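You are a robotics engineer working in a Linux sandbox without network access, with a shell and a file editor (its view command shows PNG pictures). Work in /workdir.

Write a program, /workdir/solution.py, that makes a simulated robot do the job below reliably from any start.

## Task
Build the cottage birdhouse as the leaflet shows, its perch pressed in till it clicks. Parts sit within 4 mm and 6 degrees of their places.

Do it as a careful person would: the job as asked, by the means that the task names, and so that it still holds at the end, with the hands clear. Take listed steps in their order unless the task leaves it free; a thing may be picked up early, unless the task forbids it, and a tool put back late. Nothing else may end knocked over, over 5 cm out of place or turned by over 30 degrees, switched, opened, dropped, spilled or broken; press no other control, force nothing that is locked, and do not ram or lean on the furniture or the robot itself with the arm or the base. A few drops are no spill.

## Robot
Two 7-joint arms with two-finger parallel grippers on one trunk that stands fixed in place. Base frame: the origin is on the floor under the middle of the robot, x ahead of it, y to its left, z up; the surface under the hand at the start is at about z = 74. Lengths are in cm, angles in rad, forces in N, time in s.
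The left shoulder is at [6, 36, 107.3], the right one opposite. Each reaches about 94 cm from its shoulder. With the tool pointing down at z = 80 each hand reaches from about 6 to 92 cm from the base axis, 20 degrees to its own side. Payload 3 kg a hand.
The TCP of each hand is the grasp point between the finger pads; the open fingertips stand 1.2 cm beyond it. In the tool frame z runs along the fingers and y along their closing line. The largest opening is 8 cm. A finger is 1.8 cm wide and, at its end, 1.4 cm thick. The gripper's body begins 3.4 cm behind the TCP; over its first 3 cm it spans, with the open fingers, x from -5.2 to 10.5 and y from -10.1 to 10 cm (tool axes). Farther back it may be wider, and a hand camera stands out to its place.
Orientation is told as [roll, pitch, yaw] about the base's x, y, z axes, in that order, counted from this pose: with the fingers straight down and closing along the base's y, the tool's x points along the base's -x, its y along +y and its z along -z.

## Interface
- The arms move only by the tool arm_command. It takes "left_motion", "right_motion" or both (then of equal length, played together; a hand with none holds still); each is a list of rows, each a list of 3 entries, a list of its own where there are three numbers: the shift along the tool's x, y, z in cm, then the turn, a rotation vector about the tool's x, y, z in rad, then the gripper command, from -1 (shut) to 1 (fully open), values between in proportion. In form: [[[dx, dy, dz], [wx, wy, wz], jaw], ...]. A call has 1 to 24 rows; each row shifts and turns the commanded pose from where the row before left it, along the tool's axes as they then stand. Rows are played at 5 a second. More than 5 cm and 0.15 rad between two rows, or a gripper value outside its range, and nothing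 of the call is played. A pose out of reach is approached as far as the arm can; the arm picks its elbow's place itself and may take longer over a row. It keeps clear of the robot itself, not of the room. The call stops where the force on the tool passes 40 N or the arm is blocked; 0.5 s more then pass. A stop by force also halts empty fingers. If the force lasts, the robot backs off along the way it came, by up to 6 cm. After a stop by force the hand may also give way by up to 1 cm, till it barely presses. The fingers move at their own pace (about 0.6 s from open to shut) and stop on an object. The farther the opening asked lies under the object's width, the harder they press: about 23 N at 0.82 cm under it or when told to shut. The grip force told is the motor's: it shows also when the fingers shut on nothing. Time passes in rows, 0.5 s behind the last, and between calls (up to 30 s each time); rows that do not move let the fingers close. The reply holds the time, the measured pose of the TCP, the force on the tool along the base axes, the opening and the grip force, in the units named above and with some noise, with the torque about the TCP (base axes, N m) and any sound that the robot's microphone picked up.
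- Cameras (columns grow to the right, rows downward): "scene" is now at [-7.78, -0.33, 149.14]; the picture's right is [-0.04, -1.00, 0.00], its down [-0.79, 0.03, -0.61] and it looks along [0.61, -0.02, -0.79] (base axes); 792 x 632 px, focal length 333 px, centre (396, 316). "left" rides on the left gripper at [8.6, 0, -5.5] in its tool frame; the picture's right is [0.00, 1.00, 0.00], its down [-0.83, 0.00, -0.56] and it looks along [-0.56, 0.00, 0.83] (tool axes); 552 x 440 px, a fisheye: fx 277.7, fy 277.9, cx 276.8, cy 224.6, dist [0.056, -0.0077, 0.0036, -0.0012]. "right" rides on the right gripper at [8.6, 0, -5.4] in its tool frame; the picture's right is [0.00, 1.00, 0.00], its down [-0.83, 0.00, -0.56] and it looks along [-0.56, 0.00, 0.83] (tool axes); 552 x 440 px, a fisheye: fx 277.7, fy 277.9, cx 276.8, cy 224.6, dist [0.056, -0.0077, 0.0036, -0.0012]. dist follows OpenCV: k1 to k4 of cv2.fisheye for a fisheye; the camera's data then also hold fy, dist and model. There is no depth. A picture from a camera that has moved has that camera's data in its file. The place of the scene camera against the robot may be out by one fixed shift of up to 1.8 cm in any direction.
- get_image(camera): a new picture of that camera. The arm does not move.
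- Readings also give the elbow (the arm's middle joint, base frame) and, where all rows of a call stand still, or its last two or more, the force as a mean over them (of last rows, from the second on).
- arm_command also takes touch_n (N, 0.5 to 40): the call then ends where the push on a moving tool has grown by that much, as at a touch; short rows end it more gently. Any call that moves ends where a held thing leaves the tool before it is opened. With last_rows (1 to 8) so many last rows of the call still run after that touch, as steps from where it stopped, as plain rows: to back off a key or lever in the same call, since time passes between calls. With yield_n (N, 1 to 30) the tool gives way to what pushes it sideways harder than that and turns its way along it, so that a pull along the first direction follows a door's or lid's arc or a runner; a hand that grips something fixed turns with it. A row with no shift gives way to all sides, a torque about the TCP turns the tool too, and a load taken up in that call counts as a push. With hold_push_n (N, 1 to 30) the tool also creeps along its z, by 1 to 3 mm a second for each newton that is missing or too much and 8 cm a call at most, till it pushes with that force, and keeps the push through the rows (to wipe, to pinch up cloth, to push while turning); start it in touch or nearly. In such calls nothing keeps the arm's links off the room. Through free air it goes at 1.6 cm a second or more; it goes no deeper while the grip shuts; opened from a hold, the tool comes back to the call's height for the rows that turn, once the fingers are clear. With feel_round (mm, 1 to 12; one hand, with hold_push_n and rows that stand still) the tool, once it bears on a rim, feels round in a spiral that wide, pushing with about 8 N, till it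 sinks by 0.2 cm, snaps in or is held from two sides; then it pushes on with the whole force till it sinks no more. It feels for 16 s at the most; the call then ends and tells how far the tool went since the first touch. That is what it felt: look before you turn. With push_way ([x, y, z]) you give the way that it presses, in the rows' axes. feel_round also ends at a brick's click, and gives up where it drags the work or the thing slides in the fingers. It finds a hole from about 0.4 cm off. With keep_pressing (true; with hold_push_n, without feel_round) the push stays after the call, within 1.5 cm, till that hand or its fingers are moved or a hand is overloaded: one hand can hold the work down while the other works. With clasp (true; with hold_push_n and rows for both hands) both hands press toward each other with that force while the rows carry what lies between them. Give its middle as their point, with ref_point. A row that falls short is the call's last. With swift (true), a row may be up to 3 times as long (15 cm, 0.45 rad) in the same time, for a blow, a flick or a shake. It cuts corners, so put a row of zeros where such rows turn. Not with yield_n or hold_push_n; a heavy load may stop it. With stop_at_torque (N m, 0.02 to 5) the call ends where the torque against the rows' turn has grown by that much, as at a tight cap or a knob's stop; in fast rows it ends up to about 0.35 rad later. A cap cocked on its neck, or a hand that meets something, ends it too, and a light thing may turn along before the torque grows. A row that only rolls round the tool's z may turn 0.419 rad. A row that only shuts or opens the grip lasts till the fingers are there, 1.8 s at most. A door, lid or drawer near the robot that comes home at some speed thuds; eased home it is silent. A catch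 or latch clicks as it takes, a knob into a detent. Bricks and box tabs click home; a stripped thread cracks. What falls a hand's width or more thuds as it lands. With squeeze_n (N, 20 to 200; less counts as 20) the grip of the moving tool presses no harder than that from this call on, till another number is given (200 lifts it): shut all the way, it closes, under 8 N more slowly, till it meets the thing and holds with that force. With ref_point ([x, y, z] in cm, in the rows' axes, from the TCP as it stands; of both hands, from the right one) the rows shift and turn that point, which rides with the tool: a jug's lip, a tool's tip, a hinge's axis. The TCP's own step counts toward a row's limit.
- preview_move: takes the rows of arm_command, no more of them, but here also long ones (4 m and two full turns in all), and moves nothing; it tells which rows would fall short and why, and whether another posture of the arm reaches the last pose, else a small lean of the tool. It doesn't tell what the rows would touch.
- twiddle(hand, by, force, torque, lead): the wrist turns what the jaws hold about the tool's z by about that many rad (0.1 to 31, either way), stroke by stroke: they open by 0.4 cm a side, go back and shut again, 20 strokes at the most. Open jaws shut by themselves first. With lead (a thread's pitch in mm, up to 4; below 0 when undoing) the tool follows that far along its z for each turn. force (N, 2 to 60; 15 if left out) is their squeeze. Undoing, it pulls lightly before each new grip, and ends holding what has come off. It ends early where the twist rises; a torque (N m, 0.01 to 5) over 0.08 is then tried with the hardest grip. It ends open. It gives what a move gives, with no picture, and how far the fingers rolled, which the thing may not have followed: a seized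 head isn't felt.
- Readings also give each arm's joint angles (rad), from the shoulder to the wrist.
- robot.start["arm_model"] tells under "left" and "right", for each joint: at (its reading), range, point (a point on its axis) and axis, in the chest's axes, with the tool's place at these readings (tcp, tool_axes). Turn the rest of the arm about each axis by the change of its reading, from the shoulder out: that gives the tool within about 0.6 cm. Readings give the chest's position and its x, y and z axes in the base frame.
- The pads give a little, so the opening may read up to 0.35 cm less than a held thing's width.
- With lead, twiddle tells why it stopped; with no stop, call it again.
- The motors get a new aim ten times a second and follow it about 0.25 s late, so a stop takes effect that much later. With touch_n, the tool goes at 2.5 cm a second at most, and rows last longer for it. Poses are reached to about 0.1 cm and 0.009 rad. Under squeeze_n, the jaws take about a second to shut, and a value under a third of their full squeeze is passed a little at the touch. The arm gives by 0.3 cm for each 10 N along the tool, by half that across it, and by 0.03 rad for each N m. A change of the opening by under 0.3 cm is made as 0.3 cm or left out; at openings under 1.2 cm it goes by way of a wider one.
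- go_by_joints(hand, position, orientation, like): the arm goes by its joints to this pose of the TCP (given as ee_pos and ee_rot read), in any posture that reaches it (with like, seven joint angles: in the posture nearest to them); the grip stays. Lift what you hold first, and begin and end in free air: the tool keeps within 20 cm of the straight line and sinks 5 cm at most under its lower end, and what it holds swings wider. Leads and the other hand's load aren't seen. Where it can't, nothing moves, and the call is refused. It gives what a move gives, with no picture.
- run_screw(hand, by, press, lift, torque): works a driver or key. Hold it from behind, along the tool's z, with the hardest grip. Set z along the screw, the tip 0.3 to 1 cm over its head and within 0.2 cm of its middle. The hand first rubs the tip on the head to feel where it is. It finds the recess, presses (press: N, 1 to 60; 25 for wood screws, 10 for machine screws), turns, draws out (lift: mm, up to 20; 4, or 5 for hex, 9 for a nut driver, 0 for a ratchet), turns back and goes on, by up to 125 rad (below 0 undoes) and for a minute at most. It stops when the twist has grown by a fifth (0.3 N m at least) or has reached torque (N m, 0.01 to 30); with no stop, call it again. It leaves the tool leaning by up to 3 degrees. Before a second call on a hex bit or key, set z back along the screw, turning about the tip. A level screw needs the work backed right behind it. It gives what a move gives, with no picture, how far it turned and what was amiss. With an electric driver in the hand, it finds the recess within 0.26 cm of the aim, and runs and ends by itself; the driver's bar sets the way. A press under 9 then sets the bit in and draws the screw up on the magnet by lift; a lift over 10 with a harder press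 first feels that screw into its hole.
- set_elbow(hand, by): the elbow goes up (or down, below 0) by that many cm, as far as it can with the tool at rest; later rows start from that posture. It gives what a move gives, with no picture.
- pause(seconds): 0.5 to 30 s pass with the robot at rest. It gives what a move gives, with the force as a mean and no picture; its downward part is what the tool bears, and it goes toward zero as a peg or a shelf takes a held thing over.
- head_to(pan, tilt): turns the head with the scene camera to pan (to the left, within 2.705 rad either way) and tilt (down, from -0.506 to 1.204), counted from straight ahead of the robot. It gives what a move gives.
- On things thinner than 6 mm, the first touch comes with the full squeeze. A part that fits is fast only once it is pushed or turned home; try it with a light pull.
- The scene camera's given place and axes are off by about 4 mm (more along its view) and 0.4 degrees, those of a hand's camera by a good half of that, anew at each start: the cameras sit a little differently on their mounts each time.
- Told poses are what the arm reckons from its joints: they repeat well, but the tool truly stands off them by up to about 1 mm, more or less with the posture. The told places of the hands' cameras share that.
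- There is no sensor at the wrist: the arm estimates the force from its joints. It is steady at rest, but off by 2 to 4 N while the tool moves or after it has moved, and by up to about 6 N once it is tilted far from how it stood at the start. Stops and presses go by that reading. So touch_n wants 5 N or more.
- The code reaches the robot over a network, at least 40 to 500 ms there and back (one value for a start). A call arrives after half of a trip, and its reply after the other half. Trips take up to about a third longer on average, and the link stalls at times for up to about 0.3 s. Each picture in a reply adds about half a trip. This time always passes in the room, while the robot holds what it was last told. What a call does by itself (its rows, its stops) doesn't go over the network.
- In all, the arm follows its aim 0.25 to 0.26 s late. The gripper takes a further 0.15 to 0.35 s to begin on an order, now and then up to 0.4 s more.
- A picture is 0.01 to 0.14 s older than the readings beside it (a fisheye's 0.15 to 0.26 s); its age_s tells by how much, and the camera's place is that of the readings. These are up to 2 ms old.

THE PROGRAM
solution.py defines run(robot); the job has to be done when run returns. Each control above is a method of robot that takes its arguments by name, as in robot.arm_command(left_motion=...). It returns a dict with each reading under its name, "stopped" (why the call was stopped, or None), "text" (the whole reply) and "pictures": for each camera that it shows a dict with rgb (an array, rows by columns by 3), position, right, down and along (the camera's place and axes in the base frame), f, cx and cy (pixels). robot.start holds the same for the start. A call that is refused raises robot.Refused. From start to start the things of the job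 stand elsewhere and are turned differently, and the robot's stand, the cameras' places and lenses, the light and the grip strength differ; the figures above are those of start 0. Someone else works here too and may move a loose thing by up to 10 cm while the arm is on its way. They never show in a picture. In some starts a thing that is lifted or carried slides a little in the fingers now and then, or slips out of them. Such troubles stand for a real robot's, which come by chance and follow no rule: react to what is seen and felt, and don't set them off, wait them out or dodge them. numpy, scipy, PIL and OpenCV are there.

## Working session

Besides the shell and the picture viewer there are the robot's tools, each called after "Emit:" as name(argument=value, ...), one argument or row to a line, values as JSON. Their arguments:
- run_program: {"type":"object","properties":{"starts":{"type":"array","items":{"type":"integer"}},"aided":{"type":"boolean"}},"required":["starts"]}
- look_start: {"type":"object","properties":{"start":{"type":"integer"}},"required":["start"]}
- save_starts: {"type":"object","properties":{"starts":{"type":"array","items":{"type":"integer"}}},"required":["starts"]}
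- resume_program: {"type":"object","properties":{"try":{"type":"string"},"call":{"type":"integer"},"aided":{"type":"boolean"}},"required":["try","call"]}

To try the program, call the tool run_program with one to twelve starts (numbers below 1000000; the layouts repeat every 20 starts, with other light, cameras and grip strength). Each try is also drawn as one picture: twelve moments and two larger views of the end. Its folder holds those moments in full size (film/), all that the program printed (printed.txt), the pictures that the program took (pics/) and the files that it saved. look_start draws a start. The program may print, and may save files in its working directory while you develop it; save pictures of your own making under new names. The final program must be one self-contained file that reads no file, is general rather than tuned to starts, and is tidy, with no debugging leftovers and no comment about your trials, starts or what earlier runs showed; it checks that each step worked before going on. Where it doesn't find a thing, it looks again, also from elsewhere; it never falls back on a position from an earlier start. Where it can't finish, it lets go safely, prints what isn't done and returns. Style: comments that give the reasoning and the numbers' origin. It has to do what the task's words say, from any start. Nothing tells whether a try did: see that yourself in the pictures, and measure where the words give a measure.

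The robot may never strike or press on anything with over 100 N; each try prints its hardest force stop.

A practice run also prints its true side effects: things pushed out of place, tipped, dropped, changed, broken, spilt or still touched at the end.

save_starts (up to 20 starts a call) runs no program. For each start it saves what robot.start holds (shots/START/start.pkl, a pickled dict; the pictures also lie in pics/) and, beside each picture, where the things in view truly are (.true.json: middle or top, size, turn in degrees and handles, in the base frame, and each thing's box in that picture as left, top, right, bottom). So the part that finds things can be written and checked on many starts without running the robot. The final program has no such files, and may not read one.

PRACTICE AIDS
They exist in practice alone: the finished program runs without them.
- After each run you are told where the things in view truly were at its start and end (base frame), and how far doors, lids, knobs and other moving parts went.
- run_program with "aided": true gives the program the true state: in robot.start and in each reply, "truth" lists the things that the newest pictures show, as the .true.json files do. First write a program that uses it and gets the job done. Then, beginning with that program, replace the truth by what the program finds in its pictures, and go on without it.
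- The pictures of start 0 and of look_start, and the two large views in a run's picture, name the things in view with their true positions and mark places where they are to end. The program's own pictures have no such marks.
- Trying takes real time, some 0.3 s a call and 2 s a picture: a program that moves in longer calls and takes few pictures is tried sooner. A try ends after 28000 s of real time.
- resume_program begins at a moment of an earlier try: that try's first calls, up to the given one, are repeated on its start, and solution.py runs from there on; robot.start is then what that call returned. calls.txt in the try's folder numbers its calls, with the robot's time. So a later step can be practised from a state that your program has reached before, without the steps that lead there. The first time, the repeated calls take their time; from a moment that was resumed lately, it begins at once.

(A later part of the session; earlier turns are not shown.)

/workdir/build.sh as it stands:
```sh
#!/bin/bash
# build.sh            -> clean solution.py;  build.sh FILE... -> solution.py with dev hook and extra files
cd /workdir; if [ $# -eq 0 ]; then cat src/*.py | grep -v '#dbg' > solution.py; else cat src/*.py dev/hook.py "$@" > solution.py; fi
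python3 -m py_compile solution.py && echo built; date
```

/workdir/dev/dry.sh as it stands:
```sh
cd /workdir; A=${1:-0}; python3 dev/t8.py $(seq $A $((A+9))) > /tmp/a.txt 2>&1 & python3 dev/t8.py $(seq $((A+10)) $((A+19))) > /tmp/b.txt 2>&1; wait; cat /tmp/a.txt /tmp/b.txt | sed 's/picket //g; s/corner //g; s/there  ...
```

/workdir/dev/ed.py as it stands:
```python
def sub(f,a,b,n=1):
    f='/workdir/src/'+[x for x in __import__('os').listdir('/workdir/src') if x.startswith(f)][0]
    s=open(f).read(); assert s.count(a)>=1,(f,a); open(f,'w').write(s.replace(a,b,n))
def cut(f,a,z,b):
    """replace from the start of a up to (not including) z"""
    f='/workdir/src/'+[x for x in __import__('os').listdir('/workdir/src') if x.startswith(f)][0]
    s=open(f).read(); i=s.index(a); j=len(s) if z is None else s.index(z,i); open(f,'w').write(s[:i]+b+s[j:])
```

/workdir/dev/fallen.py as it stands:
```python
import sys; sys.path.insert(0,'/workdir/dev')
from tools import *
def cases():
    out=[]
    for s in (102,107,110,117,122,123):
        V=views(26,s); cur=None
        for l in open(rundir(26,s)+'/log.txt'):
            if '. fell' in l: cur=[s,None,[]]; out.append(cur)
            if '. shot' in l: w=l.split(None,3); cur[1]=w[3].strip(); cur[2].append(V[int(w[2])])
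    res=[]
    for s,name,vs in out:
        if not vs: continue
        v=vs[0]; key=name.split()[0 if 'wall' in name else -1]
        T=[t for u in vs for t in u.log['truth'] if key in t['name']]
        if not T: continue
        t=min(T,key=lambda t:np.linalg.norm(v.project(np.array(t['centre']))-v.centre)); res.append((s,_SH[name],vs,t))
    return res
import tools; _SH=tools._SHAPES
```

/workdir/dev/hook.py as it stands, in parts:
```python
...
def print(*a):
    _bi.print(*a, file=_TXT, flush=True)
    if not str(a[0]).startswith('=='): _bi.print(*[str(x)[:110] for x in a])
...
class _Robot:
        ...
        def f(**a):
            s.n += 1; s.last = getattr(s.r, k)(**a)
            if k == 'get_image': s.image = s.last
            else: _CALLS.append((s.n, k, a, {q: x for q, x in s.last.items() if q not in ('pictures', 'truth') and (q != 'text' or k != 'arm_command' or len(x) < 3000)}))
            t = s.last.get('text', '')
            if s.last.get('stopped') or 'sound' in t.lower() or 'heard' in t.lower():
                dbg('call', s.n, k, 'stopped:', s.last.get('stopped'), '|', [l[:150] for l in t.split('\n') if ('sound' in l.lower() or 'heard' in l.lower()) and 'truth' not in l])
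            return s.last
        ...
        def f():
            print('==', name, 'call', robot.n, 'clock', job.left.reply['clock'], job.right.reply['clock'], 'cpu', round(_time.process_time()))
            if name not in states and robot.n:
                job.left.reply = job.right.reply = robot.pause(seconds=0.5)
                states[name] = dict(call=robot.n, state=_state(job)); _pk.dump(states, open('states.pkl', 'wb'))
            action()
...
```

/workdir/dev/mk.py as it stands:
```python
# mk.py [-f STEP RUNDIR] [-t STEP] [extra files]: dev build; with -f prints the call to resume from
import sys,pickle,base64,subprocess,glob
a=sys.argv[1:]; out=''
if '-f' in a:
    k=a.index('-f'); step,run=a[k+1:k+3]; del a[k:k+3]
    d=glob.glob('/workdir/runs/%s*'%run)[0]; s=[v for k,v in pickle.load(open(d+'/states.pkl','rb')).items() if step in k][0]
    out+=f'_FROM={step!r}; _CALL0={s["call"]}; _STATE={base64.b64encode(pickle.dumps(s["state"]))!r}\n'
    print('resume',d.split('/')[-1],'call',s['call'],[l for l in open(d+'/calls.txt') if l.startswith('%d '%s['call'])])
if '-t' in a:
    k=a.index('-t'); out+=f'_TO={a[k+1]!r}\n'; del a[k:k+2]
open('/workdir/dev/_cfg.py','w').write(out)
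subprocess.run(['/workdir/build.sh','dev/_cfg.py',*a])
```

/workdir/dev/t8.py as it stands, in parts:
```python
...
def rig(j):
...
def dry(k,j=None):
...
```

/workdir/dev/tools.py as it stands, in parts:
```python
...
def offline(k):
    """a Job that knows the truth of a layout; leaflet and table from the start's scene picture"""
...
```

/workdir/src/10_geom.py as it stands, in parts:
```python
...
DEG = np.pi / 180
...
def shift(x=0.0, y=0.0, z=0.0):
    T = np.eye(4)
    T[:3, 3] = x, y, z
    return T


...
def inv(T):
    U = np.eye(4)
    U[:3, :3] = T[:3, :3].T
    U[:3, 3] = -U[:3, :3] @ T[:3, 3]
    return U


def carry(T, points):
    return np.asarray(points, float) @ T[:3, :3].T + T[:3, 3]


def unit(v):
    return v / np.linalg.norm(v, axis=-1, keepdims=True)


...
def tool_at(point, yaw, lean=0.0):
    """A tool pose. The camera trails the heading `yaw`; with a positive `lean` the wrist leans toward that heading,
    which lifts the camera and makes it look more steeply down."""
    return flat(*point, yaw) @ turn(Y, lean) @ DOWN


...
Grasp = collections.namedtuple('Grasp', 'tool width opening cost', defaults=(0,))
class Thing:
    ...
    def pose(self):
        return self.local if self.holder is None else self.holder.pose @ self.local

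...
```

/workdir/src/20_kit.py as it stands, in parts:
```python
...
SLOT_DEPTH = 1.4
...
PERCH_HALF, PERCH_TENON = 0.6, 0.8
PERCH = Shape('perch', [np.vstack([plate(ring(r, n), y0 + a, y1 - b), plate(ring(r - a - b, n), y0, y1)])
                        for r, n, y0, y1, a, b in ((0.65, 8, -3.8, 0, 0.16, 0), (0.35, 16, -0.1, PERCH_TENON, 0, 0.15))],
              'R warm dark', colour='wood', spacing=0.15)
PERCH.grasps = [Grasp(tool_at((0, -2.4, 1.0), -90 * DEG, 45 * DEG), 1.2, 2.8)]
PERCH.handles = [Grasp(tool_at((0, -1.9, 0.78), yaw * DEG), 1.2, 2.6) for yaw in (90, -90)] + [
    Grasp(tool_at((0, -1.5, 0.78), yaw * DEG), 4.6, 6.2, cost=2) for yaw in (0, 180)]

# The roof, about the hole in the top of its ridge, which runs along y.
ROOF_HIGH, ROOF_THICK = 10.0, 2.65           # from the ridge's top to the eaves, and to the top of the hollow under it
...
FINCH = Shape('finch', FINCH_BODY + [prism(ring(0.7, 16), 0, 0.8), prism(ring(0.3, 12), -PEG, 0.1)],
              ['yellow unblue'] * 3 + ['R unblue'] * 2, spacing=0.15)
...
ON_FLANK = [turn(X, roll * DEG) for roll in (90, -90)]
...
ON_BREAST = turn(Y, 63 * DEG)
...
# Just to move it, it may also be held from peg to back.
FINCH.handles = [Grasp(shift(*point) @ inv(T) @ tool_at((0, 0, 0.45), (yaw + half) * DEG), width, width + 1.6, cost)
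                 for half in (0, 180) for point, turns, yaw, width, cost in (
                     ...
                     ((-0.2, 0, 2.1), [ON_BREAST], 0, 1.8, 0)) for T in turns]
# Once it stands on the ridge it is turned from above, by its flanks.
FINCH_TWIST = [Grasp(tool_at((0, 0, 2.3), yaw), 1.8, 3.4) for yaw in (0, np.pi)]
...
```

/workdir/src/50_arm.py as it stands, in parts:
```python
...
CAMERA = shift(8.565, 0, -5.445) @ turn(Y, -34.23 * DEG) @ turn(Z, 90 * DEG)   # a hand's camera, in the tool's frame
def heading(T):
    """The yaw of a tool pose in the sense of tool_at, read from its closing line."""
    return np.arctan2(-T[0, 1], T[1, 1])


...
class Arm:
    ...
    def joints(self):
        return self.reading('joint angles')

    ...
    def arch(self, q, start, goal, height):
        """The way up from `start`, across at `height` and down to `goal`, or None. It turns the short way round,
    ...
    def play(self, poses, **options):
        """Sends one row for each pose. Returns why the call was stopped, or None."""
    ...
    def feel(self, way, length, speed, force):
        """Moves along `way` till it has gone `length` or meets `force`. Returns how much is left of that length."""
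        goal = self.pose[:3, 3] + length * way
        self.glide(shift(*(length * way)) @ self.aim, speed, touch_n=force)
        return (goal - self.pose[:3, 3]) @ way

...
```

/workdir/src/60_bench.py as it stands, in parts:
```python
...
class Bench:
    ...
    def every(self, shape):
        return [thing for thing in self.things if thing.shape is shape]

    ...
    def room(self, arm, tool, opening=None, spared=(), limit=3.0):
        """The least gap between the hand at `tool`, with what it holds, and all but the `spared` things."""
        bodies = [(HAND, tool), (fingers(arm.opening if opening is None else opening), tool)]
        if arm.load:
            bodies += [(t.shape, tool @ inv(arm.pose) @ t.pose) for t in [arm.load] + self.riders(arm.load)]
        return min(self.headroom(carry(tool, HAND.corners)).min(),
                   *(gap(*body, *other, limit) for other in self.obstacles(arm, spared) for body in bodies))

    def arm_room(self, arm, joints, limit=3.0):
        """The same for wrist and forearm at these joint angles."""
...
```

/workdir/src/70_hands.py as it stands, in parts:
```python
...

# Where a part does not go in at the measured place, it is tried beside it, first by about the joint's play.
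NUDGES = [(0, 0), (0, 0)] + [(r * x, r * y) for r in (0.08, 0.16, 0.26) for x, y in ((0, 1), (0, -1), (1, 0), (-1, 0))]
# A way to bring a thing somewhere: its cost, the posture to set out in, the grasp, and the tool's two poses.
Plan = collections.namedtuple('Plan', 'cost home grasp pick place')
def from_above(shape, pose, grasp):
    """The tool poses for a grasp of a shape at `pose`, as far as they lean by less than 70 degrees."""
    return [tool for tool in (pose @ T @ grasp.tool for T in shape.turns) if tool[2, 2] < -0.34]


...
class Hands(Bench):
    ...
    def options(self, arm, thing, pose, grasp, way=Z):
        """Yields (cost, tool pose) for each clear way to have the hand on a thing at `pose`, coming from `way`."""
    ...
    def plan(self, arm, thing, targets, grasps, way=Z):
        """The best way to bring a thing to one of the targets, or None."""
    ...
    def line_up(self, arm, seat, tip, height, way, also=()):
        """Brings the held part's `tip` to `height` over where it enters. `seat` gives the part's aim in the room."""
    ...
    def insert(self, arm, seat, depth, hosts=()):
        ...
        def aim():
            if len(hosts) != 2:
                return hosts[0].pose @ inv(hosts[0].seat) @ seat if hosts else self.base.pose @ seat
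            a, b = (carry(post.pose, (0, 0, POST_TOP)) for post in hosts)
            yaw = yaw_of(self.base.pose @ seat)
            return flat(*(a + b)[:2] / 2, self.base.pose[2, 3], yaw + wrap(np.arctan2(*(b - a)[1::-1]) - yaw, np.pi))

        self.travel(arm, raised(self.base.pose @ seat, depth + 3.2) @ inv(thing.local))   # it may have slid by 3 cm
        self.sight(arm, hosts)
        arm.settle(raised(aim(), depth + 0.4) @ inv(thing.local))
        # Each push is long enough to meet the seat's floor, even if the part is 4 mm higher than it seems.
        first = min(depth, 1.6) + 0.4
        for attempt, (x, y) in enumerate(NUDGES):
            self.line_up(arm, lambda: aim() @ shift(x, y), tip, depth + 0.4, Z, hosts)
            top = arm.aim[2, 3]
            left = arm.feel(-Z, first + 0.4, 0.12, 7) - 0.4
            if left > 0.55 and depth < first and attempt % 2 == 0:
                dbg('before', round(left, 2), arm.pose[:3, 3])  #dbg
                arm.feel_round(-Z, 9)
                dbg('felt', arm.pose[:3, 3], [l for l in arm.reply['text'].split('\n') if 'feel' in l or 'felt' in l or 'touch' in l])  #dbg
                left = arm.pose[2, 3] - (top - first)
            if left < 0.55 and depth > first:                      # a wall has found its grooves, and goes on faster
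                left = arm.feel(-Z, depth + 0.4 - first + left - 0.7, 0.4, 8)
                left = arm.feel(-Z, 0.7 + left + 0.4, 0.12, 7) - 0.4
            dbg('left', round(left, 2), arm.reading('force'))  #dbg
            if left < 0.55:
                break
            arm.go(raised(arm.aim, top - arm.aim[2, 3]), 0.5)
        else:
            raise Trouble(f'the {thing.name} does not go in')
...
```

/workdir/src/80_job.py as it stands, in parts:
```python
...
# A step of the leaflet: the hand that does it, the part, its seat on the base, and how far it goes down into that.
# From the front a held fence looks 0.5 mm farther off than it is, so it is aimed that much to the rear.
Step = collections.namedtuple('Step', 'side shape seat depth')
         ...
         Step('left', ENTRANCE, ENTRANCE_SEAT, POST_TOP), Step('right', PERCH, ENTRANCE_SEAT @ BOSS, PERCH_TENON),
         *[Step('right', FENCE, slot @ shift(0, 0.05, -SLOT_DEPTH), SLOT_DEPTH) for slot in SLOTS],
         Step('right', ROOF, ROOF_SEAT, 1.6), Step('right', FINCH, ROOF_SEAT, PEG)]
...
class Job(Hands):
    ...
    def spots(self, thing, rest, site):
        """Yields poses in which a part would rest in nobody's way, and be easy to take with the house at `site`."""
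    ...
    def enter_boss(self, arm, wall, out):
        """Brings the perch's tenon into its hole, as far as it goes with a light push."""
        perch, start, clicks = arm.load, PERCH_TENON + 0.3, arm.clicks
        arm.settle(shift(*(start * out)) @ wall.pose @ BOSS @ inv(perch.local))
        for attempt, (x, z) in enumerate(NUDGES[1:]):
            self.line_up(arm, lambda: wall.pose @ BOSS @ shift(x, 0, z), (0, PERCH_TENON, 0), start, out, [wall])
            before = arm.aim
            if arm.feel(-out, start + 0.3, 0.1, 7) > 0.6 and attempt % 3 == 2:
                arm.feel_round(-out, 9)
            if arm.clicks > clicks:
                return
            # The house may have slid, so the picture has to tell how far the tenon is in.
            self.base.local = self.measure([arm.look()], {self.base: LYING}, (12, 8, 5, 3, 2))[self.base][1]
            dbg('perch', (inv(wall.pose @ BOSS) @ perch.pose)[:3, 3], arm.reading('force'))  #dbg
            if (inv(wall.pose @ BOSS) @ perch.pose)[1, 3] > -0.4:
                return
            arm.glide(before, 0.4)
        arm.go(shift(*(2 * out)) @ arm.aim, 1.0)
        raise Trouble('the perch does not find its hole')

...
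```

```bash
cd /workdir && python3 - <<'E'
exec(open('dev/ed.py').read())
cut('70',"        for attempt, (x, y) in enumerate(NUDGES):","            if left < 0.55 and depth > first:","""        # The camera sees the finch nearly from the level of its peg, which makes its distance twice as unsure.
        ahead = unit((carry(arm.aim @ CAMERA, (0, 0, 0)) - thing.middle) * (1, 1, 0))
        for nudge in NUDGES @ [ahead * (-2 if thing.shape is FINCH else 1), np.cross(Z, ahead)]:
            self.line_up(arm, lambda: shift(*nudge) @ aim(), tip, depth + 0.4, Z, hosts)
            top = arm.aim[2, 3]
            left = arm.feel(-Z, first + 0.4, 0.12, 7) - 0.4
""")
cut('70',"# Where a part does not go in at","# A way to bring","""# Where a part does not go in at the measured place, it is tried there once more and then round it, on a grid about as
# fine as the joint's play. The first number counts along the camera's line of sight, where the measurement is least sure.
NUDGES = 0.09 * np.array([(0, 0)] + sorted(itertools.product(range(-3, 4), range(-2, 3)),
                                           key=lambda n: np.hypot(n[0], 1.3 * n[1]))[:23])
""")
sub('80',"for attempt, (x, z) in enumerate(NUDGES[1:]):","for attempt, (z, x) in enumerate(NUDGES[1:]):")
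sub('80',"slot @ shift(0, 0.05, -SLOT_DEPTH)","slot @ shift(0, 0.07, -SLOT_DEPTH)")
sub('80',"looks 0.5 mm farther","looks 0.7 mm farther")
E
python3 -c "
import numpy as np,itertools
print([(0, 0)] + sorted(itertools.product(range(-3, 4), range(-2, 3)),key=lambda n: np.hypot(n[0], 1.3 * n[1]))[:23])"; sed -n 1,200p src/40_find.py; cat dev/t14.py dev/t10.py
```

```text
[(0, 0), (0, 0), (-1, 0), (1, 0), (0, -1), (0, 1), (-1, -1), (-1, 1), (1, -1), (1, 1), (-2, 0), (2, 0), (-2, -1), (-2, 1), (2, -1), (2, 1), (0, -2), (0, 2), (-1, -2), (-1, 2), (1, -2), (1, 2), (-3, 0), (3, 0)]


# -------------------------------------------------------------------------------------------------- finding things

# Each colour as ranges of log(red / green), log(blue / green) and log(green), all counted from the table's brown. That
# takes out the light's and the camera's cast. The ranges lie round what the parts show, with room for shade.
COLOURS = {'table': ((-0.16, 0.16), (-0.2, 0.2), (-1.0, 0.7)), 'green': ((-1.3, -0.65), (-0.45, 0.25), (-0.4, 3)),
           'blue': ((-1.4, -0.65), (0.42, 1.4), (-0.4, 3)), 'white': ((-0.66, -0.18), (0.06, 0.8), (0.2, 3)),
           'red': ((0.6, 2.0), (0.1, 1.3), (-2, 1)), 'yellow': ((-0.45, 0.25), (-2.5, -0.65), (-0.3, 3)),
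           'seed': ((-0.5, -0.18), (-0.45, 0.17), (0.95, 3)), 'wood': ((-0.13, 0.25), (-0.65, -0.12), (0.2, 1.4)),
           'cork': ((-0.1, 0.33), (-0.85, -0.16), (-1.5, 1.3)),
           'rack': ((-0.08, 0.3), (-0.7, -0.17), (-0.7, 1.4)), 'peat': ((-0.32, -0.03), (0.09, 0.45), (-1.3, -0.15))}


def likeness(logs, colour):
    """For each pixel, from 0 to 1, how well it agrees with a colour."""
    low, high = np.array(COLOURS[colour], np.float32).T
    return np.clip(0.5 + np.minimum(logs - low, high - logs) / np.float32([0.1, 0.12, 0.3]), 0, 1).min(axis=-1)


class Search:
    """Seeks things in one view by their colours and silhouettes."""

    def __init__(self, view, table=None):
        self.view, self.bounds, self.maps = view, table, {}
        light = cv2.GaussianBlur(view.light, (0, 0), 0.8) + 0.01
        logs = np.log(light / light[..., 1:2])[..., [0, 2, 1]]
        logs[..., 2] = np.log(light[..., 1])
        # The table's brown is the commonest one straight ahead; then its slow changes over the picture are followed.
        uv = view.project(np.mgrid[40:90, -50:50, TABLE:TABLE + 1].reshape(3, -1).T)
        ahead = logs[tuple(uv[view.shows(uv)].astype(int).T[::-1])]
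        brown = ahead[(ahead[:, 0] > 0.3) & (ahead[:, 0] < 1.3) & (ahead[:, 1] < -0.3)]
        logs -= np.median(brown, axis=0) if len(brown) else 0
        self.bare = likeness(logs, 'table')
        self.logs = logs - cv2.blur(logs * self.bare[..., None], (61, 61)) / (cv2.blur(self.bare, (61, 61))[..., None] + 0.02)
        self.open = np.ones(logs.shape[:2], np.uint8)              # the pixels that nothing else accounts for
        if table is not None:
            rim = carry(shift(*table.mean(axis=0), TABLE), np.column_stack([
                rectangle(*(np.array(TABLE_SIZE) + 3)), np.zeros(4)]))
            rim = np.vstack([along(a, b, 2.0) for a, b in zip(rim, np.roll(rim, -1, axis=0))])
            self.open = cv2.fillPoly(self.open * 0, [view.project(rim).astype(np.int32)], 1)
        self.field = self.open

    def reopen(self, known, anywhere):
        """Leaves the table to the search, or the whole picture, but for what the hand and the known things hide.
        These are given as (shape, pose)."""
        self.open = self.field | anywhere
        for shape, pose in self.view.screens + known:
            self.cover(shape, pose)

    def like(self, colour):
        if colour not in self.maps:
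            self.maps[colour] = likeness(self.logs, colour)
        return self.maps[colour]

    def table(self):
        """The table's nearest right and farthest left corner: where a rectangle of its size is most like it."""
        grid = np.stack(np.meshgrid(np.arange(10, 125.0), np.arange(-90, 90.0), [TABLE], indexing='ij'), axis=-1)[:, :, 0]
        like = sample(self.bare, self.view.project(grid)) - 0.3
        fits = cv2.matchTemplate(like, np.ones(TABLE_SIZE, np.float32), cv2.TM_CCORR)
        corner = grid[np.unravel_index(fits.argmax(), fits.shape)][:2]
        return np.array([corner, corner + TABLE_SIZE])

    def paint(self, image, outlines, value, origin=(0, 0)):
        for uv in outlines:
            cv2.fillConvexPoly(image, cv2.convexHull(np.int32(16 * (uv - origin))), value, cv2.LINE_8, 4)

    def cover(self, shape, pose):
        """Takes a known thing out of the search. Its edges are drawn piece by piece, as a fisheye bends them."""
        free = np.ones_like(self.open)
        for solid in shape.solids:
            points = solid.corners[solid.hull.simplices]
            points = np.concatenate([points, (points + np.roll(points, 1, axis=1)) / 2], axis=1)
            self.paint(free, self.view.project(carry(pose, points)), 0)
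        self.open &= cv2.erode(free, np.ones((5, 5), np.uint8))

    def overlap(self, shape, pose):
        """From 0 to 1, how well each of the shape's colours fills its silhouette and keeps within it. A second colour
        lies on top of the first, so it counts as far as the shape is seen from above."""
        above = np.clip((unit(carry(inv(pose), self.view.pose[:3, 3]) - shape.middle)[2] - 0.1) / 0.3, 0, 1)
        patches = shape.patches if above else shape.patches[:1]
        outlines = [[self.view.project(carry(pose, s)) for s in solids] for _, solids in patches]
        uv = np.vstack([uv for patch in outlines for uv in patch])
        band = int(np.clip(0.15 * np.ptp(uv, axis=0).max(), 3, 8))
        low = np.maximum(uv.min(axis=0) - band, 0).astype(int)
        high = np.minimum(uv.max(axis=0) + band + 1, self.open.shape[::-1]).astype(int)
        if (high - low < 2 * band).any():
            return 0.0
        window = np.s_[low[1]:high[1], low[0]:high[0]]
        labels, shares, weights = np.zeros_like(self.open[window]), [], np.array([1, above][:len(patches)])
        for k, patch in enumerate(outlines):
            self.paint(labels, patch, k + 1, low)
        for k, (colour, _) in enumerate(patches):
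            inside, like = np.uint8(labels == k + 1), self.like(colour)[window] * self.open[window]
            near = cv2.dilate(inside, np.ones((2 * band + 1, 2 * band + 1), np.uint8))
            area = (inside * (0.4 + 0.6 * self.open[window])).sum()            # what is hidden counts a little against
            shares.append(2 * (like * inside).sum() / (area + (like * near).sum() + 1))
        return np.prod(np.power(shares, weights / weights.sum()))

    def seeds(self, shape, rest):
        """Places to start from, under the thickest clusters of each of the shape's colours: (place, pose about it)."""
        size = 0.4 * shape.radius * self.view.focal[0] / (1.2 * (self.view.pose[2, 3] - TABLE))
        for colour, solids in shape.patches:
            middle = carry(rest, np.vstack(solids).mean(axis=0))
            dense = cv2.GaussianBlur(self.like(colour) * self.open, (0, 0), np.clip(size, 1.5, 20))
            rows, columns = np.nonzero((dense == cv2.dilate(dense, np.ones((7, 7)))) & (dense > 0.03))
            for k in np.argsort(-dense[rows, columns])[:4]:
                sight = self.view.sight(np.array([columns[k], rows[k]]))
                if sight[2] < -0.2:
                    point = self.view.pose[:3, 3] + sight * (middle[2] - self.view.pose[2, 3]) / sight[2]
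                    yield point, shift(*-middle) @ rest

    def sharpen(self, shape, pose):
        """Fits the edges of a shape that lies on the table, and of what stands in it. Returns support and pose."""
        parts, middle = [(shape, np.eye(4))] + shape.stock, carry(pose, shape.middle)

        def moved(x):
            return about(middle, flat(x[0], x[1], 0, x[2])) @ pose

        subjects = [(self.view, part, self.view.screens + [(other, pose @ U) for other, U in parts if U is not T])
                    for part, T in parts]
        x, support = align(subjects, lambda x: [inv(self.view.pose) @ moved(x) @ T for _, T in parts],
                           [0.5, 0.5, 0.1], (4, 3, 2))
        return support.mean(), moved(x)


def agreement(shape, searches, place, rest):
    """How well the shape's silhouettes agree with all the views, from 0 to 1."""
    if shape is LEAFLET and np.abs(wrap(yaw_of(place) - shape.yaws)).min() > 10 * DEG:
        return 0.0
    if searches[0].bounds is not None and not within(carry(place @ rest, shape.corners)[:, :2], searches[0].bounds, -3):
        return 0.0
    return np.sqrt(np.mean([search.overlap(shape, place @ rest) ** 2 for search in searches]))


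def climb(shape, searches, place, rest, freedoms):
    """Moves `place` along and about some of its six axes to where the agreement peaks: (agreement, place, rest)."""
    best, axes = agreement(shape, searches, place, rest), np.diag([1.0] * 3 + [1 / shape.radius] * 3)[list(freedoms)]
    # The longest stride is about the pitch of a rack, where the agreement has false peaks.
    for stride in np.array([0.45, 0.16, 0.08, 0.04, 0.45, 0.08, 0.04, 0.02]) * max(shape.radius, 4):
        for _ in range(6):
            better, moved = max(((agreement(shape, searches, place @ step(d), rest), place @ step(d))
                                 for d in stride * np.vstack([axes, -axes])), key=lambda m: m[0])
            if better <= best:
                break
            best, place = better, moved
    return best, place, rest


def candidates(shape, searches, rests, count):
    """Where the shape may lie in one of these ways, the likeliest first: (agreement, place, pose about that place)."""
    starts = []
    for point, rest in (seed for search in searches for rest in rests for seed in search.seeds(shape, rest)):
        tries = [flat(*point, yaw) for yaw in (shape.yaws if abs(rest[2, 2]) > 0.99 else np.arange(0, 360, 15) * DEG)]
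        starts += sorted(((agreement(shape, searches, place, rest), place, rest) for place in tries),
                         key=lambda t: -t[0])[:3]
    return sorted((climb(shape, searches, place, rest, (0, 1, 5))
                   for best, place, rest in sorted(starts, key=lambda t: -t[0])[:count] if best), key=lambda t: -t[0])


def find(shape, searches):
    """The pose in which the shape, lying as it was laid out, best matches all the views; None if it matches none well."""
    for _, place, rest in candidates(shape, searches, shape.rests, 10)[:1]:
        search = max(searches, key=lambda s: s.overlap(shape, place @ rest))
        overlap = search.overlap(shape, place @ rest)
        if overlap < 0.45 or shape is LEAFLET:
            return place @ rest if overlap >= 0.45 else None
        # Some silhouettes hardly change with a quarter or half turn, as the base's and the perch's. The edges decide.
        tries = [place @ T @ rest for T in QUARTER_TURNS if search.overlap(shape, place @ T @ rest) > 0.8 * overlap]
        return max((search.sharpen(shape, T) for T in tries), key=lambda t: t[0])[1]
    return None


def find_fallen(shape, searches):
    """Poses in which a shape may have come to rest after a fall: for each of its sides the best at which it lies on
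    the table, the best on the base or a rack, and the one that it reaches from there if it is free to lean."""
    found = [best for rest in shape.rests + shape.falls for height in (0, BLOCK)
             for best in candidates(shape, searches, [raised(rest, height)], 3)[:1]]
    found = sorted(found, key=lambda t: -t[0])[:5]
    found += [climb(shape, searches, place, rest, range(6)) for _, place, rest in found]
    return [place @ rest for best, place, rest in found if best > 0.75 * max(f[0] for f in found)]
# locate on logged views, against the truth
exec(open('/workdir/dev/held.py').read().split("if __name__")[0])
OUT=[]
def dbg(*a): OUT.append(a)
import re
def locs(run,s,pre_only=True):
    pre=False
    for l in open(rundir(run,s)+'/log.txt'):
        if '. plan ' in l: pre=True
        m=re.search(r'locate (\d+) (.*?) ([\d.]+) ([\d.]+) \[',l)
        if m:
            if pre or not pre_only: yield int(m[1]),m[2],float(m[3]),float(m[4])
            pre=False
def test(v,name):
    b=bench_at(v); c=[t for t in b.things if t.name==name]
    th=min(c,key=lambda t:np.linalg.norm(np.cross(t.middle-v.tool[:3,3],Z))); m0=th.middle
    t0=time.time(); seen=b.locate(v,th,.88); dt=time.time()-t0
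    L=[t for t in v.log['truth'] or [] if tname(name) in t['name'] and 'rack' not in t['name']]
    e=lambda m:min([np.linalg.norm((m-t['centre'])[:2]) for t in L] or [99])
    o=[a for a in OUT if a[0]=='locate'][-1]
    return e(m0),e(th.middle),o[3],o[4],th in seen,dt
if __name__=='__main__':
    for a in sys.argv[1:]:
        run,s=map(int,a.split(':')); V=views(run,s)
        for n,name,su,co in locs(run,s):
            r=test(V[n],name)
            if su+.4*co<.9 or r[2]+.4*r[3]<.9 or r[1]>.55: print(s,n,tname(name),'old',su,co,'| e0 %.1f e %.1f su %.2f co %.2f %d %.1fs'%r,flush=True)
import sys; sys.path.insert(0,'/workdir/dev')
from fallen import *
import tools, multiprocessing as mp
tools.dbg=lambda *a:0
C=cases()
def one(i):
    s,sh,vs,t=C[i]; b=bench_at(vs[0]); c=np.array(t['centre'])
    for v in vs: v.arm=getattr(b,v.side)
    th=Thing(sh,shift(*c)); b.things.append(th); t0=time.time()
    su,co,P=b.identify(th,vs)
    if P is None: return f'{i} {sh.name[-6:]} NONE', None
    key=sh.name.split()[0 if 'wall' in sh.name else -1]; m=carry(P,sh.middle)
    t=min([t for u in vs for t in u.log['truth'] if key in t['name']],key=lambda t:np.linalg.norm(m-t['centre']))
    e=np.linalg.norm(m-t['centre']); tilt=np.arccos(np.clip(P[2,2] if 'wall' not in sh.name else P[2,1],-1,1))/DEG
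    th.put(P); b.measure(vs,{th:KNOWN},(2,)); 
    return f"{i} {key} v{len(vs)} s{su:.2f} c{co:.2f} e{e:.1f} t{tilt:.0f}/{t['tilt']}{' L' if levelled(sh,P) is not P else ''} {time.time()-t0:.0f}s", [cv2.resize(last([k],k=300,pad=14),(200,200)) for k in range(len(vs))]
if __name__=='__main__':
    cv2.setNumThreads(1); I=[int(a) for a in sys.argv[1:]] or range(len(C))
    with mp.Pool() as p: R=p.map(one,I,1)
    print('; '.join(r[0] for r in R))
    if sys.argv[1:]:
        ims=[np.vstack((r[1]+[r[1][0]*0]*3)[:2]) for r in R if r[1]]; cv2.imwrite('/workdir/view/a.png',np.hstack(ims))
```

```bash
cd /workdir && time python3 dev/t10.py 2>&1 | tail -5; (python3 dev/t14.py 30:201 30:204 30:213 30:215 30:217 30:218 > /tmp/a.txt & python3 dev/t14.py 30:219 30:220 30:222 30:223 30:227 30:230 > /tmp/b.txt; wait); cat /tmp/a.txt /tmp/b.txt
```

```text
0 fence v2 s0.92 c0.95 e0.1 t117/117 3s; 1 post v3 s0.95 c0.91 e0.1 t0/0 L 5s; 2 gable v3 s1.00 c0.99 e0.1 t0/180 L 3s; 3 plug v3 s0.83 c0.67 e0.0 t0/0 L 3s; 4 entrance v3 s0.98 c0.77 e33.5 t0/123 4s; 5 cake v3 s0.97 c0.88 e0.1 t90/90 L 3s; 6 fence v2 s0.91 c0.95 e0.0 t90/90 L 3s; 7 fence v3 s0.92 c0.90 e0.1 t90/90 L 5s; 8 post v3 s0.98 c0.90 e0.1 t0/0 L 5s; 9 gable v3 s0.90 c0.94 e0.2 t180/178 L 3s; 10 plug v3 s0.26 c0.42 e9.9 t91/0 3s; 11 window v3 s1.00 c0.94 e0.0 t0/180 L 3s; 12 cake v3 s0.89 c0.75 e0.2 t0/0 L 2s; 13 fence v3 s0.94 c0.91 e0.1 t90/90 L 4s; 14 fence v3 s0.69 c0.88 e0.2 t90/180 L 4s; 15 post v3 s0.83 c0.95 e0.1 t90/90 L 6s; 16 gable v3 s0.99 c0.99 e0.2 t0/180 L 3s; 17 plug v3 s0.60 c0.93 e0.0 t180/180 L 4s; 18 entrance v3 s0.50 c0.92 e4.1 t180/170 L 5s; 19 window v3 s0.99 c0.94 e0.1 t0/0 L 4s; 20 cake v3 s0.91 c0.77 e0.2 t90/90 L 3s; 21 fence v3 s0.81 c0.87 e0.1 t90/90 L 4s; 22 fence v3 s0.91 c0.94 e0.1 t90/90 L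 4s; 23 plug v3 s0.84 c0.65 e0.0 t0/0 L 4s; 24 cake v3 s0.99 c0.96 e0.1 t180/180 L 3s; 25 fence v3 s0.92 c0.96 e0.1 t90/90 L 5s; 26 fence v2 s0.86 c0.93 e0.1 t0/0 L 3s; 27 post v3 s0.88 c0.92 e0.2 t73/71 5s; 28 gable v3 s0.94 c0.99 e0.1 t18/163 3s; 29 plug v3 s0.82 c0.50 e0.1 t0/0 L 4s; 30 entrance v3 s0.98 c0.99 e19.6 t18/12 5s; 31 window v2 s0.91 c0.94 e0.2 t2/0 2s; 32 cake v3 s0.95 c0.89 e0.1 t90/90 L 3s; 33 fence v3 s0.91 c0.91 e0.1 t0/0 L 4s; 34 fence v3 s0.84 c0.94 e0.2 t90/90 L 5s; 35 post v2 s0.84 c0.96 e0.2 t90/90 L 4s; 36 gable v3 s0.90 c0.96 e0.0 t165/165 3s; 37 plug v3 s0.64 c0.88 e0.1 t180/180 L 4s; 38 window v3 s0.60 c0.79 e6.9 t94/88 4s; 39 cake v3 s0.90 c0.84 e0.2 t0/0 L 2s; 40 fence v3 s0.73 c0.93 e0.1 t90/90 L 5s
204 86 finch old 0.36 0.85 | e0 1.2 e 1.2 su 0.36 co 0.85 0 0.4s
215 21 cake old 0.14 0.0 | e0 9.2 e 9.2 su 0.14 co 0.00 0 0.2s
219 18 plug old 0.26 0.0 | e0 9.0 e 9.0 su 0.26 co 0.00 0 0.2s
real	1m20.824s
user	2m32.553s
sys	0m1.512s
```

```bash
cd /workdir && rm -rf /tmp/src_bak7 && cp -r src /tmp/src_bak7 && bash dev/dry.sh 2>&1 | tail -22 | cut -c1-160; python3 dev/mk.py
```

```text
0: [55. -1.] -90 ['finch'] 6s [window 1: right] [fence 1: left] 
1: [55. -3.] -90 [] 14s [perch: left] 
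2: [53. -3.] -90 [] 5s [window 1: right] [perch: left] 
3: [55. -7.] -90 ['finch'] 7s [finch: left] 
4: [53. -1.] -90 ['perch'] 4s 
5: [53. -1.] -90 [] 9s 
6: [53. -1.] -90 ['perch'] 6s 
7: [55. -1.] -90 ['finch', 'perch'] 6s [finch: left] 
8: [53. -1.] -90 ['finch'] 7s [perch: left] 
9: [57. -3.] -90 [] 8s 
10: [53. -1.] -90 [] 5s 
11: [53. -5.] -90 [] 5s 
12: [53.  3.] -90 ['finch'] 14s 
13: [53. -3.] -90 ['finch', 'perch'] 6s [finch: left] 
14: [53. -5.] -90 ['perch'] 11s 
15: [53. -1.] -90 ['finch', 'perch'] 5s jump [finch: left] 
16: [53. -1.] -90 [] 13s detour 
17: [ 53. -13.] -90 ['perch'] 13s 
18: [53. -1.] -90 ['perch'] 21s finch: no way to take the finch;finch: no way to take the finch;finch: no way to take the finch;finch: FAIL finch None
19: [53. -1.] -90 [] 6s [perch: left] 
built
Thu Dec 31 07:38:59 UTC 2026
```

```bash
cd /workdir && cat dev/t8.py dev/dry.sh; grep -n "finch" runs/030_start218/log.txt | grep -v " fit " | cut -c1-170 | head -20; grep -n "site" runs/030_start218/log.txt
```

```text
# offline dry run of planning and travel on the true layouts
exec(open('/workdir/dev/tools.py').read())
import io,contextlib
def dbg(*a):
    if a[0]=='detour': print('detour',end=' ')
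OffRobot.Refused=KeyError
def invented(k):
    """a layout made of the table-relative places of the real ones, each thing from another"""
    rng=np.random.default_rng(k); js=invented.js=getattr(invented,'js',None) or [offline(i) for i in range(20)]
    j=offline(int(rng.integers(20))); tops=[t for t in j.things if t.holder is None]
    while True:
        done=[]
        for t in sorted(tops,key=lambda t:(t.shape is not LEAFLET,-t.shape.radius)):
            for _ in range(200 if t.shape is not LEAFLET else 0):
                o=js[rng.integers(20)]; T=shift(*(j.table[0]-o.table[0]))@o.every(t.shape)[0].pose
                free=t.shape in (BASE,ROOF,FINCH)
                t.local=about(carry(T,t.shape.middle),flat(*rng.normal(0,2,2),0,rng.uniform(-3.2,3.2) if free else rng.normal(0,.1)))@T
                if within(carry(t.pose,t.shape.corners)[:,:2],j.table,1.5) and all(gap(t.shape,t.pose,u.shape,u.pose,3)>=2.5 for u in done): break
            else:
                if t.shape is not LEAFLET: break
            done.append(t)
        else: return j
def rig(j):
    for a in j.arms:
        def go(T,speed=4,slack=.5,a=a,**k):
            tr=a.chain.follow(a.joints,stations([a.aim,T],2,.1))
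            if tr is None: raise Trouble('kinematics')
            a.aim=T; a.reply[a.side+'_joint angles']=tr[-1]; a.reply[a.side+'_ee_pos']=T[:3,3]; a.reply[a.side+'_ee_rot']=Rotation.from_matrix(T[:3,:3]@DOWN[:3,:3]).as_euler('xyz')
            j.least=min(j.least,min(a.chain.slack(q) for q in tr))
        def grip(o,a=a): a.reply[a.side+'_grip_width']=o or j.w
        def home(k,a=a,go=go):
            if apart(a.aim,a.lookout)[0]>1: print('jump',end=' ')
            a.aim=a.lookout; a.reply[a.side+'_joint angles']=a.homes[k]; go(a.lookout,a=a)
        a.go=a.glide=a.settle=go; a.grip=grip; a.go_home=home; a.calibrated=True; go(a.lookout)
        a.feel=lambda way,l,s,f,go=go,a=a:(go(shift(*(way*(l-.05)))@a.aim),0)[1]
        a.feel_round=lambda *s,a=a:setattr(a,'clicks',a.clicks+1)
    plan=j.plan
    def p(*a,**k):
        r=plan(*a,**k)
        if r: j.w=r.grasp.width; j.g=r
        return r
    j.plan=p
    def reloc(arm,t):
        if t.shape is FINCH and t.holder is None and abs(t.pose[2,1])<.5 and t.origin is not None: t.local=flat(*t.pose[:2,3],0,1.)@FINCH.rests[0]
        return True
    j.relocate=reloc; j.sight=lambda *a,**k:None; j.line_up=lambda *a,**k:None; j.enter_boss=lambda arm,wall,out:arm.go(wall.pose@BOSS@inv(arm.load.local))
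    def in_seat(arm,thing,seat): thing.holder,thing.local,thing.seat=j.base,seat,seat; j.used=arm.side; return True
    j.check_seat=in_seat
    cs=j.choose_site
    def c():
        t=time.time(); s,b=cs(); print('site',s[:2,3].round(),round(yaw_of(s)/DEG),[x.name[-5:] for x in b],'%.0fs'%(time.time()-t),end=' '); return s,b
    j.choose_site=c
def dry(k,j=None):
    j=j or (offline(k) if k<20 else invented(k)); j.least=9; rig(j); print(k,end=': ')
    for (name,act),task in zip(j.steps()[1:],[None]+STEPS+[None]):
        j.least=9
        with contextlib.redirect_stdout(io.StringIO()) as out: ok=j.attempt(name,act,4)
        print(out.getvalue().replace('\n',';')[:130],end='')
        if not ok: print('FAIL',name,DBG.get('why'),end=''); break
        if task and j.used!=task.side: print(f'[{name}: {j.used}]',end=' ')
        if j.least<.03: print(f'({name} slack {j.least:.2f})',end=' ')
    print(flush=True); return j
if __name__=='__main__':
    for k in map(int,sys.argv[1:]): dry(k)
cd /workdir; A=${1:-0}; python3 dev/t8.py $(seq $A $((A+9))) > /tmp/a.txt 2>&1 & python3 dev/t8.py $(seq $((A+10)) $((A+19))) > /tmp/b.txt 2>&1; wait; cat /tmp/a.txt /tmp/b.txt | sed 's/picket //g; s/corner //g; s/there is //g; s/ wall//g; s/site //' | cut -c1-220
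256:== finch call 562 clock 1179.8 1241.9 cpu 79
257:   . plan finch left 4.2 0 [ 30.512 -35.753  75.6  ] 169 -150
258:finch: the left hand fell 13.1 cm and 0.48 rad short: None
259:== finch call 570 clock 1265.5 1252.6 cpu 80
260:   . plan finch left 7.2 0 [ 30.512 -35.753  75.6  ] 169 -150
261:finch: the left hand fell 13.3 cm and 0.48 rad short: None
262:== finch call 578 clock 1289.2 1252.6 cpu 80
263:   . plan finch left 10.2 0 [ 30.512 -35.753  75.6  ] 169 -150
264:finch: the left hand fell 13.0 cm and 0.47 rad short: None
265:== finch call 585 clock 1311.2 1252.6 cpu 81
266:   . plan finch left 13.2 0 [ 30.512 -35.753  75.6  ] 169 -150
267:finch: the left hand fell 13.4 cm and 0.48 rad short: None
268:== finch call 593 clock 1334.7 1252.6 cpu 81
269:   . plan finch left 16.2 0 [ 30.512 -35.753  75.6  ] 169 -150
270:finch: the left hand fell 13.0 cm and 0.47 rad short: None
271:== finch call 601 clock 1358.5 1252.6 cpu 81
272:   . plan finch left 19.2 0 [ 30.512 -35.753  75.6  ] 169 -150
273:finch: the left hand fell 13.3 cm and 0.48 rad short: None
274:== finch call 608 clock 1380.8 1252.6 cpu 82
275:   . plan finch left 22.2 0 [ 30.512 -35.753  75.6  ] 169 -150
5:   . site [53. -1.] -90 ['perch']
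```

View /workdir/runs/030_start218/film.png

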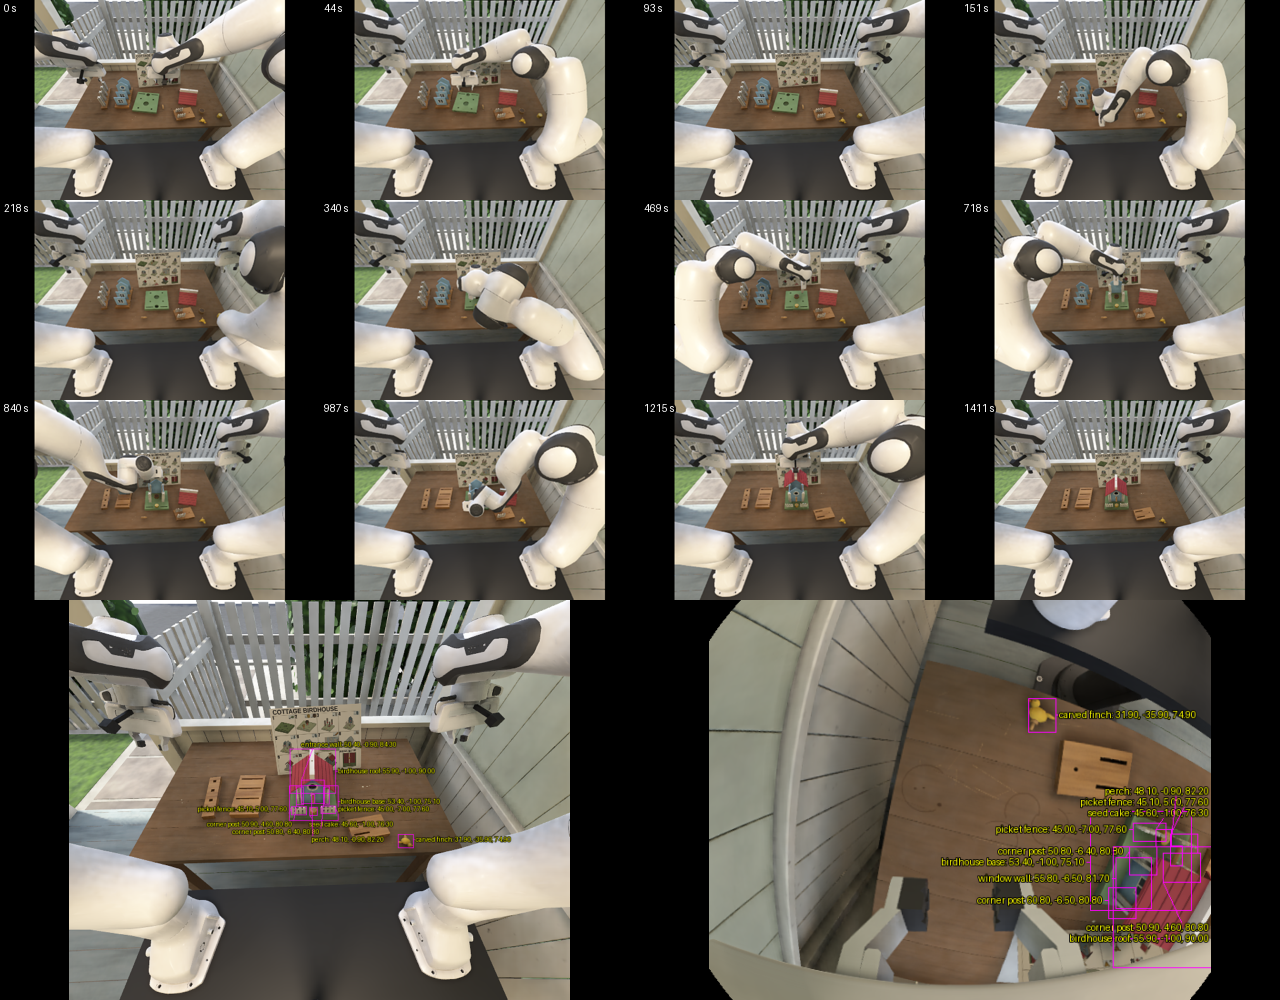

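```bash
cd /workdir && cat > /tmp/d18.py <<'E'
exec(open('/workdir/dev/t8.py').read().split("if __name__")[0])
j=dry(18); f=j.every(FINCH)[0]; print(f.middle, f.pose.round(2))
for arm in j.arms:
    print(arm.side,[[round(c,1) for c,_ in j.options(arm,f,f.pose,g)] for g in FINCH.handles],[[round(c,1) for c,_ in j.options(arm,f,f.pose,g)] for g in FINCH.grasps])
for rest in FINCH.rests:
    S=list(itertools.islice(j.spots(f,rest,j.base.pose),8)); print([(carry(T,FINCH.middle)[:2].round().tolist()) for T in S])
    for arm in j.arms: print(arm.side, j.plan(arm,f,S,FINCH.handles))
E
python3 /tmp/d18.py
```

```text
18: site [53. -1.] -90 ['perch'] 20s finch: there is no way to take the finch;finch: there is no way to take the finch;finch: there is no way to take the finch;finch: FAIL finch None
[ 31.936 -35.562  74.9  ] [[ -0.19   0.    -0.98  33.26]
 [ -0.98  -0.     0.19 -36.27]
 [  0.     1.     0.    74.9 ]
 [  0.     0.     0.     1.  ]]
left [[], [], [], [], [], [], [], [], [], []] [[], [], []]
right [[], [], [], [], [], [], [], [], [], []] [[], [], []]
[[36.0, -36.0], [36.0, -39.0], [39.0, -36.0], [36.0, -39.0], [36.0, -42.0], [39.0, -39.0], [36.0, -39.0], [39.0, -42.0]]
left None
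right None
[[36.0, -36.0], [36.0, -39.0], [39.0, -36.0], [36.0, -42.0], [39.0, -39.0], [39.0, -42.0], [42.0, -36.0], [36.0, -45.0]]
left None
right None
[[36.0, -36.0], [36.0, -39.0], [39.0, -36.0], [36.0, -39.0], [36.0, -42.0], [39.0, -39.0], [36.0, -36.0], [39.0, -36.0]]
left None
right None
```

```bash
cd /workdir && cat > /tmp/d18.py <<'E'
exec(open('/workdir/dev/t8.py').read().split("if __name__")[0])
j=offline(18); rig(j); f=j.every(FINCH)[0]; arm=j.right
for g in FINCH.handles+FINCH.grasps:
    for T in from_above(FINCH,f.pose,g):
        print(round(heading(T)/DEG),T[:3,3].round(1),round(T[2,2],2),'room %.1f'%j.room(arm,T,g.opening,[f]))
        for h in range(5):
            a=arm.arch(arm.homes[h],arm.lookout,T,T[2,3]+8)
            print('   ',h,a and (round(a.strain,1),a.joints.round(2),round(j.arm_room(arm,a.joints),1)))
print(arm.chain.range.T)
E
python3 /tmp/d18.py
```

```text
Traceback (most recent call last):
  File "/tmp/d18.py", line 2, in <module>
    j=offline(18); rig(j); f=j.every(FINCH)[0]; arm=j.right
                   ~~~^^^
  File "<string>", line 34, in rig
  File "<string>", line 29, in go
AttributeError: 'Job' object has no attribute 'least'. Did you mean: 'left'?
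```

```bash
cd /workdir && sed -i 's/j=offline(18); rig/j=offline(18); j.least=9; rig/' /tmp/d18.py && python3 /tmp/d18.py
```

```text
-11 [ 30.9 -35.5  75.4] -1.0 room 1.5
    0 (np.float64(5.4), array([-0.  ,  0.28,  0.04,  3.09,  0.05, -0.23,  0.18]), 3.0)
    1 None
    2 None
    3 (np.float64(4.0), array([-1.6 , -0.63,  2.16,  2.9 ,  1.81,  0.53, -0.99]), 3.0)
    4 (np.float64(3.9), array([ 1.53, -0.74, -2.09,  2.91, -1.83,  0.65,  1.38]), np.float64(2.0))
-101 [ 32.1 -35.9  75.4] -1.0 room 0.1
    0 (np.float64(4.8), array([-0.06,  0.29,  0.11,  3.05,  0.16, -0.2 ,  1.65]), 3.0)
    1 (np.float64(3.4), array([-1.49, -0.81,  2.06,  2.88,  1.81,  0.72,  0.63]), 3.0)
    2 (np.float64(3.3), array([ 1.17, -1.35, -2.02,  2.92, -1.96,  1.26, -3.56]), np.float64(-5.9))
    3 (np.float64(3.3), array([-1.34, -1.03,  2.01,  2.9 ,  1.86,  0.94,  0.7 ]), 3.0)
    4 (np.float64(3.5), array([ 1.11, -1.46, -2.04,  2.93, -2.01,  1.37, -3.6 ]), np.float64(-5.6))
169 [ 30.9 -35.5  75.4] -1.0 room 1.5
    0 (np.float64(5.0), array([ 0.2 ,  0.3 , -0.27,  3.08, -0.34, -0.23, -2.67]), 3.0)
    1 (np.float64(5.3), array([-0.12,  0.29,  0.22,  3.08,  0.28, -0.23, -3.13]), 3.0)
    2 (np.float64(3.8), array([ 1.23, -1.19, -2.02,  2.94, -1.94,  1.11, -1.92]), np.float64(-5.2))
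    3 (np.float64(5.2), array([-0.21,  0.3 ,  0.35,  3.07,  0.46, -0.24, -3.27]), 3.0)
    4 (np.float64(3.8), array([ 1.14, -1.35, -2.04,  2.96, -1.99,  1.27, -1.98]), np.float64(-5.6))
79 [ 32.1 -35.9  75.4] -1.0 room 0.1
    0 (np.float64(4.9), array([ 0.07,  0.29, -0.11,  3.05, -0.16, -0.2 , -1.26]), 3.0)
    1 (np.float64(4.5), array([-0.06,  0.29,  0.1 ,  3.05,  0.14, -0.2 , -1.48]), 3.0)
    2 (np.float64(3.4), array([ 1.41, -0.91, -2.03,  2.89, -1.83,  0.83, -0.27]), np.float64(-1.7))
    3 (np.float64(4.5), array([-0.06,  0.29,  0.1 ,  3.05,  0.14, -0.2 , -1.48]), 3.0)
    4 (np.float64(3.3), array([ 1.27, -1.16, -2.01,  2.91, -1.9 ,  1.07, -0.35]), np.float64(-5.0))
169 [ 30.7 -35.4  75.6] -0.71 room 1.3
    0 (np.float64(5.4), array([ 0.19,  0.26, -0.01,  3.07, -2.83,  0.97,  0.09]), 3.0)
    1 None
    2 None
    3 None
    4 None
[[-2.862 -1.728 -2.862  0.105 -2.862 -0.576 -3.648]
 [ 2.862  1.728  2.862  3.037  2.862  3.124  2.077]]
```

```bash
cd /workdir && python3 - <<'E'
exec(open('dev/ed.py').read())
cut('20',"PERCH.handles = [","# The roof, about","""# Just to move it, the hand comes straight down; near its own root the arm reaches the table only with a leaning hand.
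# Each lean is given with the TCP's height over the table that leaves 0.15 under the pads, and with its cost.
LEANS = [(0, 1.35, 0), (25 * DEG, 1.6, 2), (-25 * DEG, 1.6, 2)]
PERCH.handles = [Grasp(tool_at((0, y, height - PERCH_HALF), (yaw + half) * DEG, lean), width, width + 1.5, cost + extra)
                 for half in (0, 180) for lean, height, extra in LEANS
                 for y, yaw, width, cost in ((-1.9, 90, 1.2, 0), (-1.5, 0, 4.6, 2))]

""")
cut('20',"FINCH.handles = [","# Once it stands","""FINCH.handles = [Grasp(shift(*point) @ inv(T) @ tool_at((0, 0, height - 0.9), (yaw + half) * DEG, lean), width, width + 1.6,
                       cost + extra)
                 for half in (0, 180) for lean, height, extra in LEANS for point, turns, yaw, width, cost in (
                     ((-0.35, 0, 2.45), ON_FLANK, 90, 4.75, 0), ((-0.1, 0, 1.15), ON_FLANK, 0, 4.9, 2),
                     ((-0.2, 0, 2.1), [ON_BREAST], 0, 1.8, 0)) for T in turns]
""")
E
grep -n "def tool_at" -A8 src/10_geom.py; time python3 dev/t8.py 18 3 15
```

```text
132:def tool_at(point, yaw, lean=0.0):
133-    """A tool pose. The camera trails the heading `yaw`; with a positive `lean` the wrist leans toward that heading,
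134-    which lifts the camera and makes it look more steeply down."""
135-    return flat(*point, yaw) @ turn(Y, lean) @ DOWN
136-
137-
138-# --------------------------------------------------------------------------------------------------------- shapes
139-
140-def box(x0, x1, y0, y1, z0, z1):
18: site [53. -1.] -90 ['perch'] 21s (finch slack -0.06) 
3: site [55. -7.] -90 ['finch'] 7s [finch: left] 
15: site [53. -1.] -90 ['finch', 'perch'] 5s jump [finch: left] 
real	1m26.265s
user	1m25.936s
sys	0m0.052s
```

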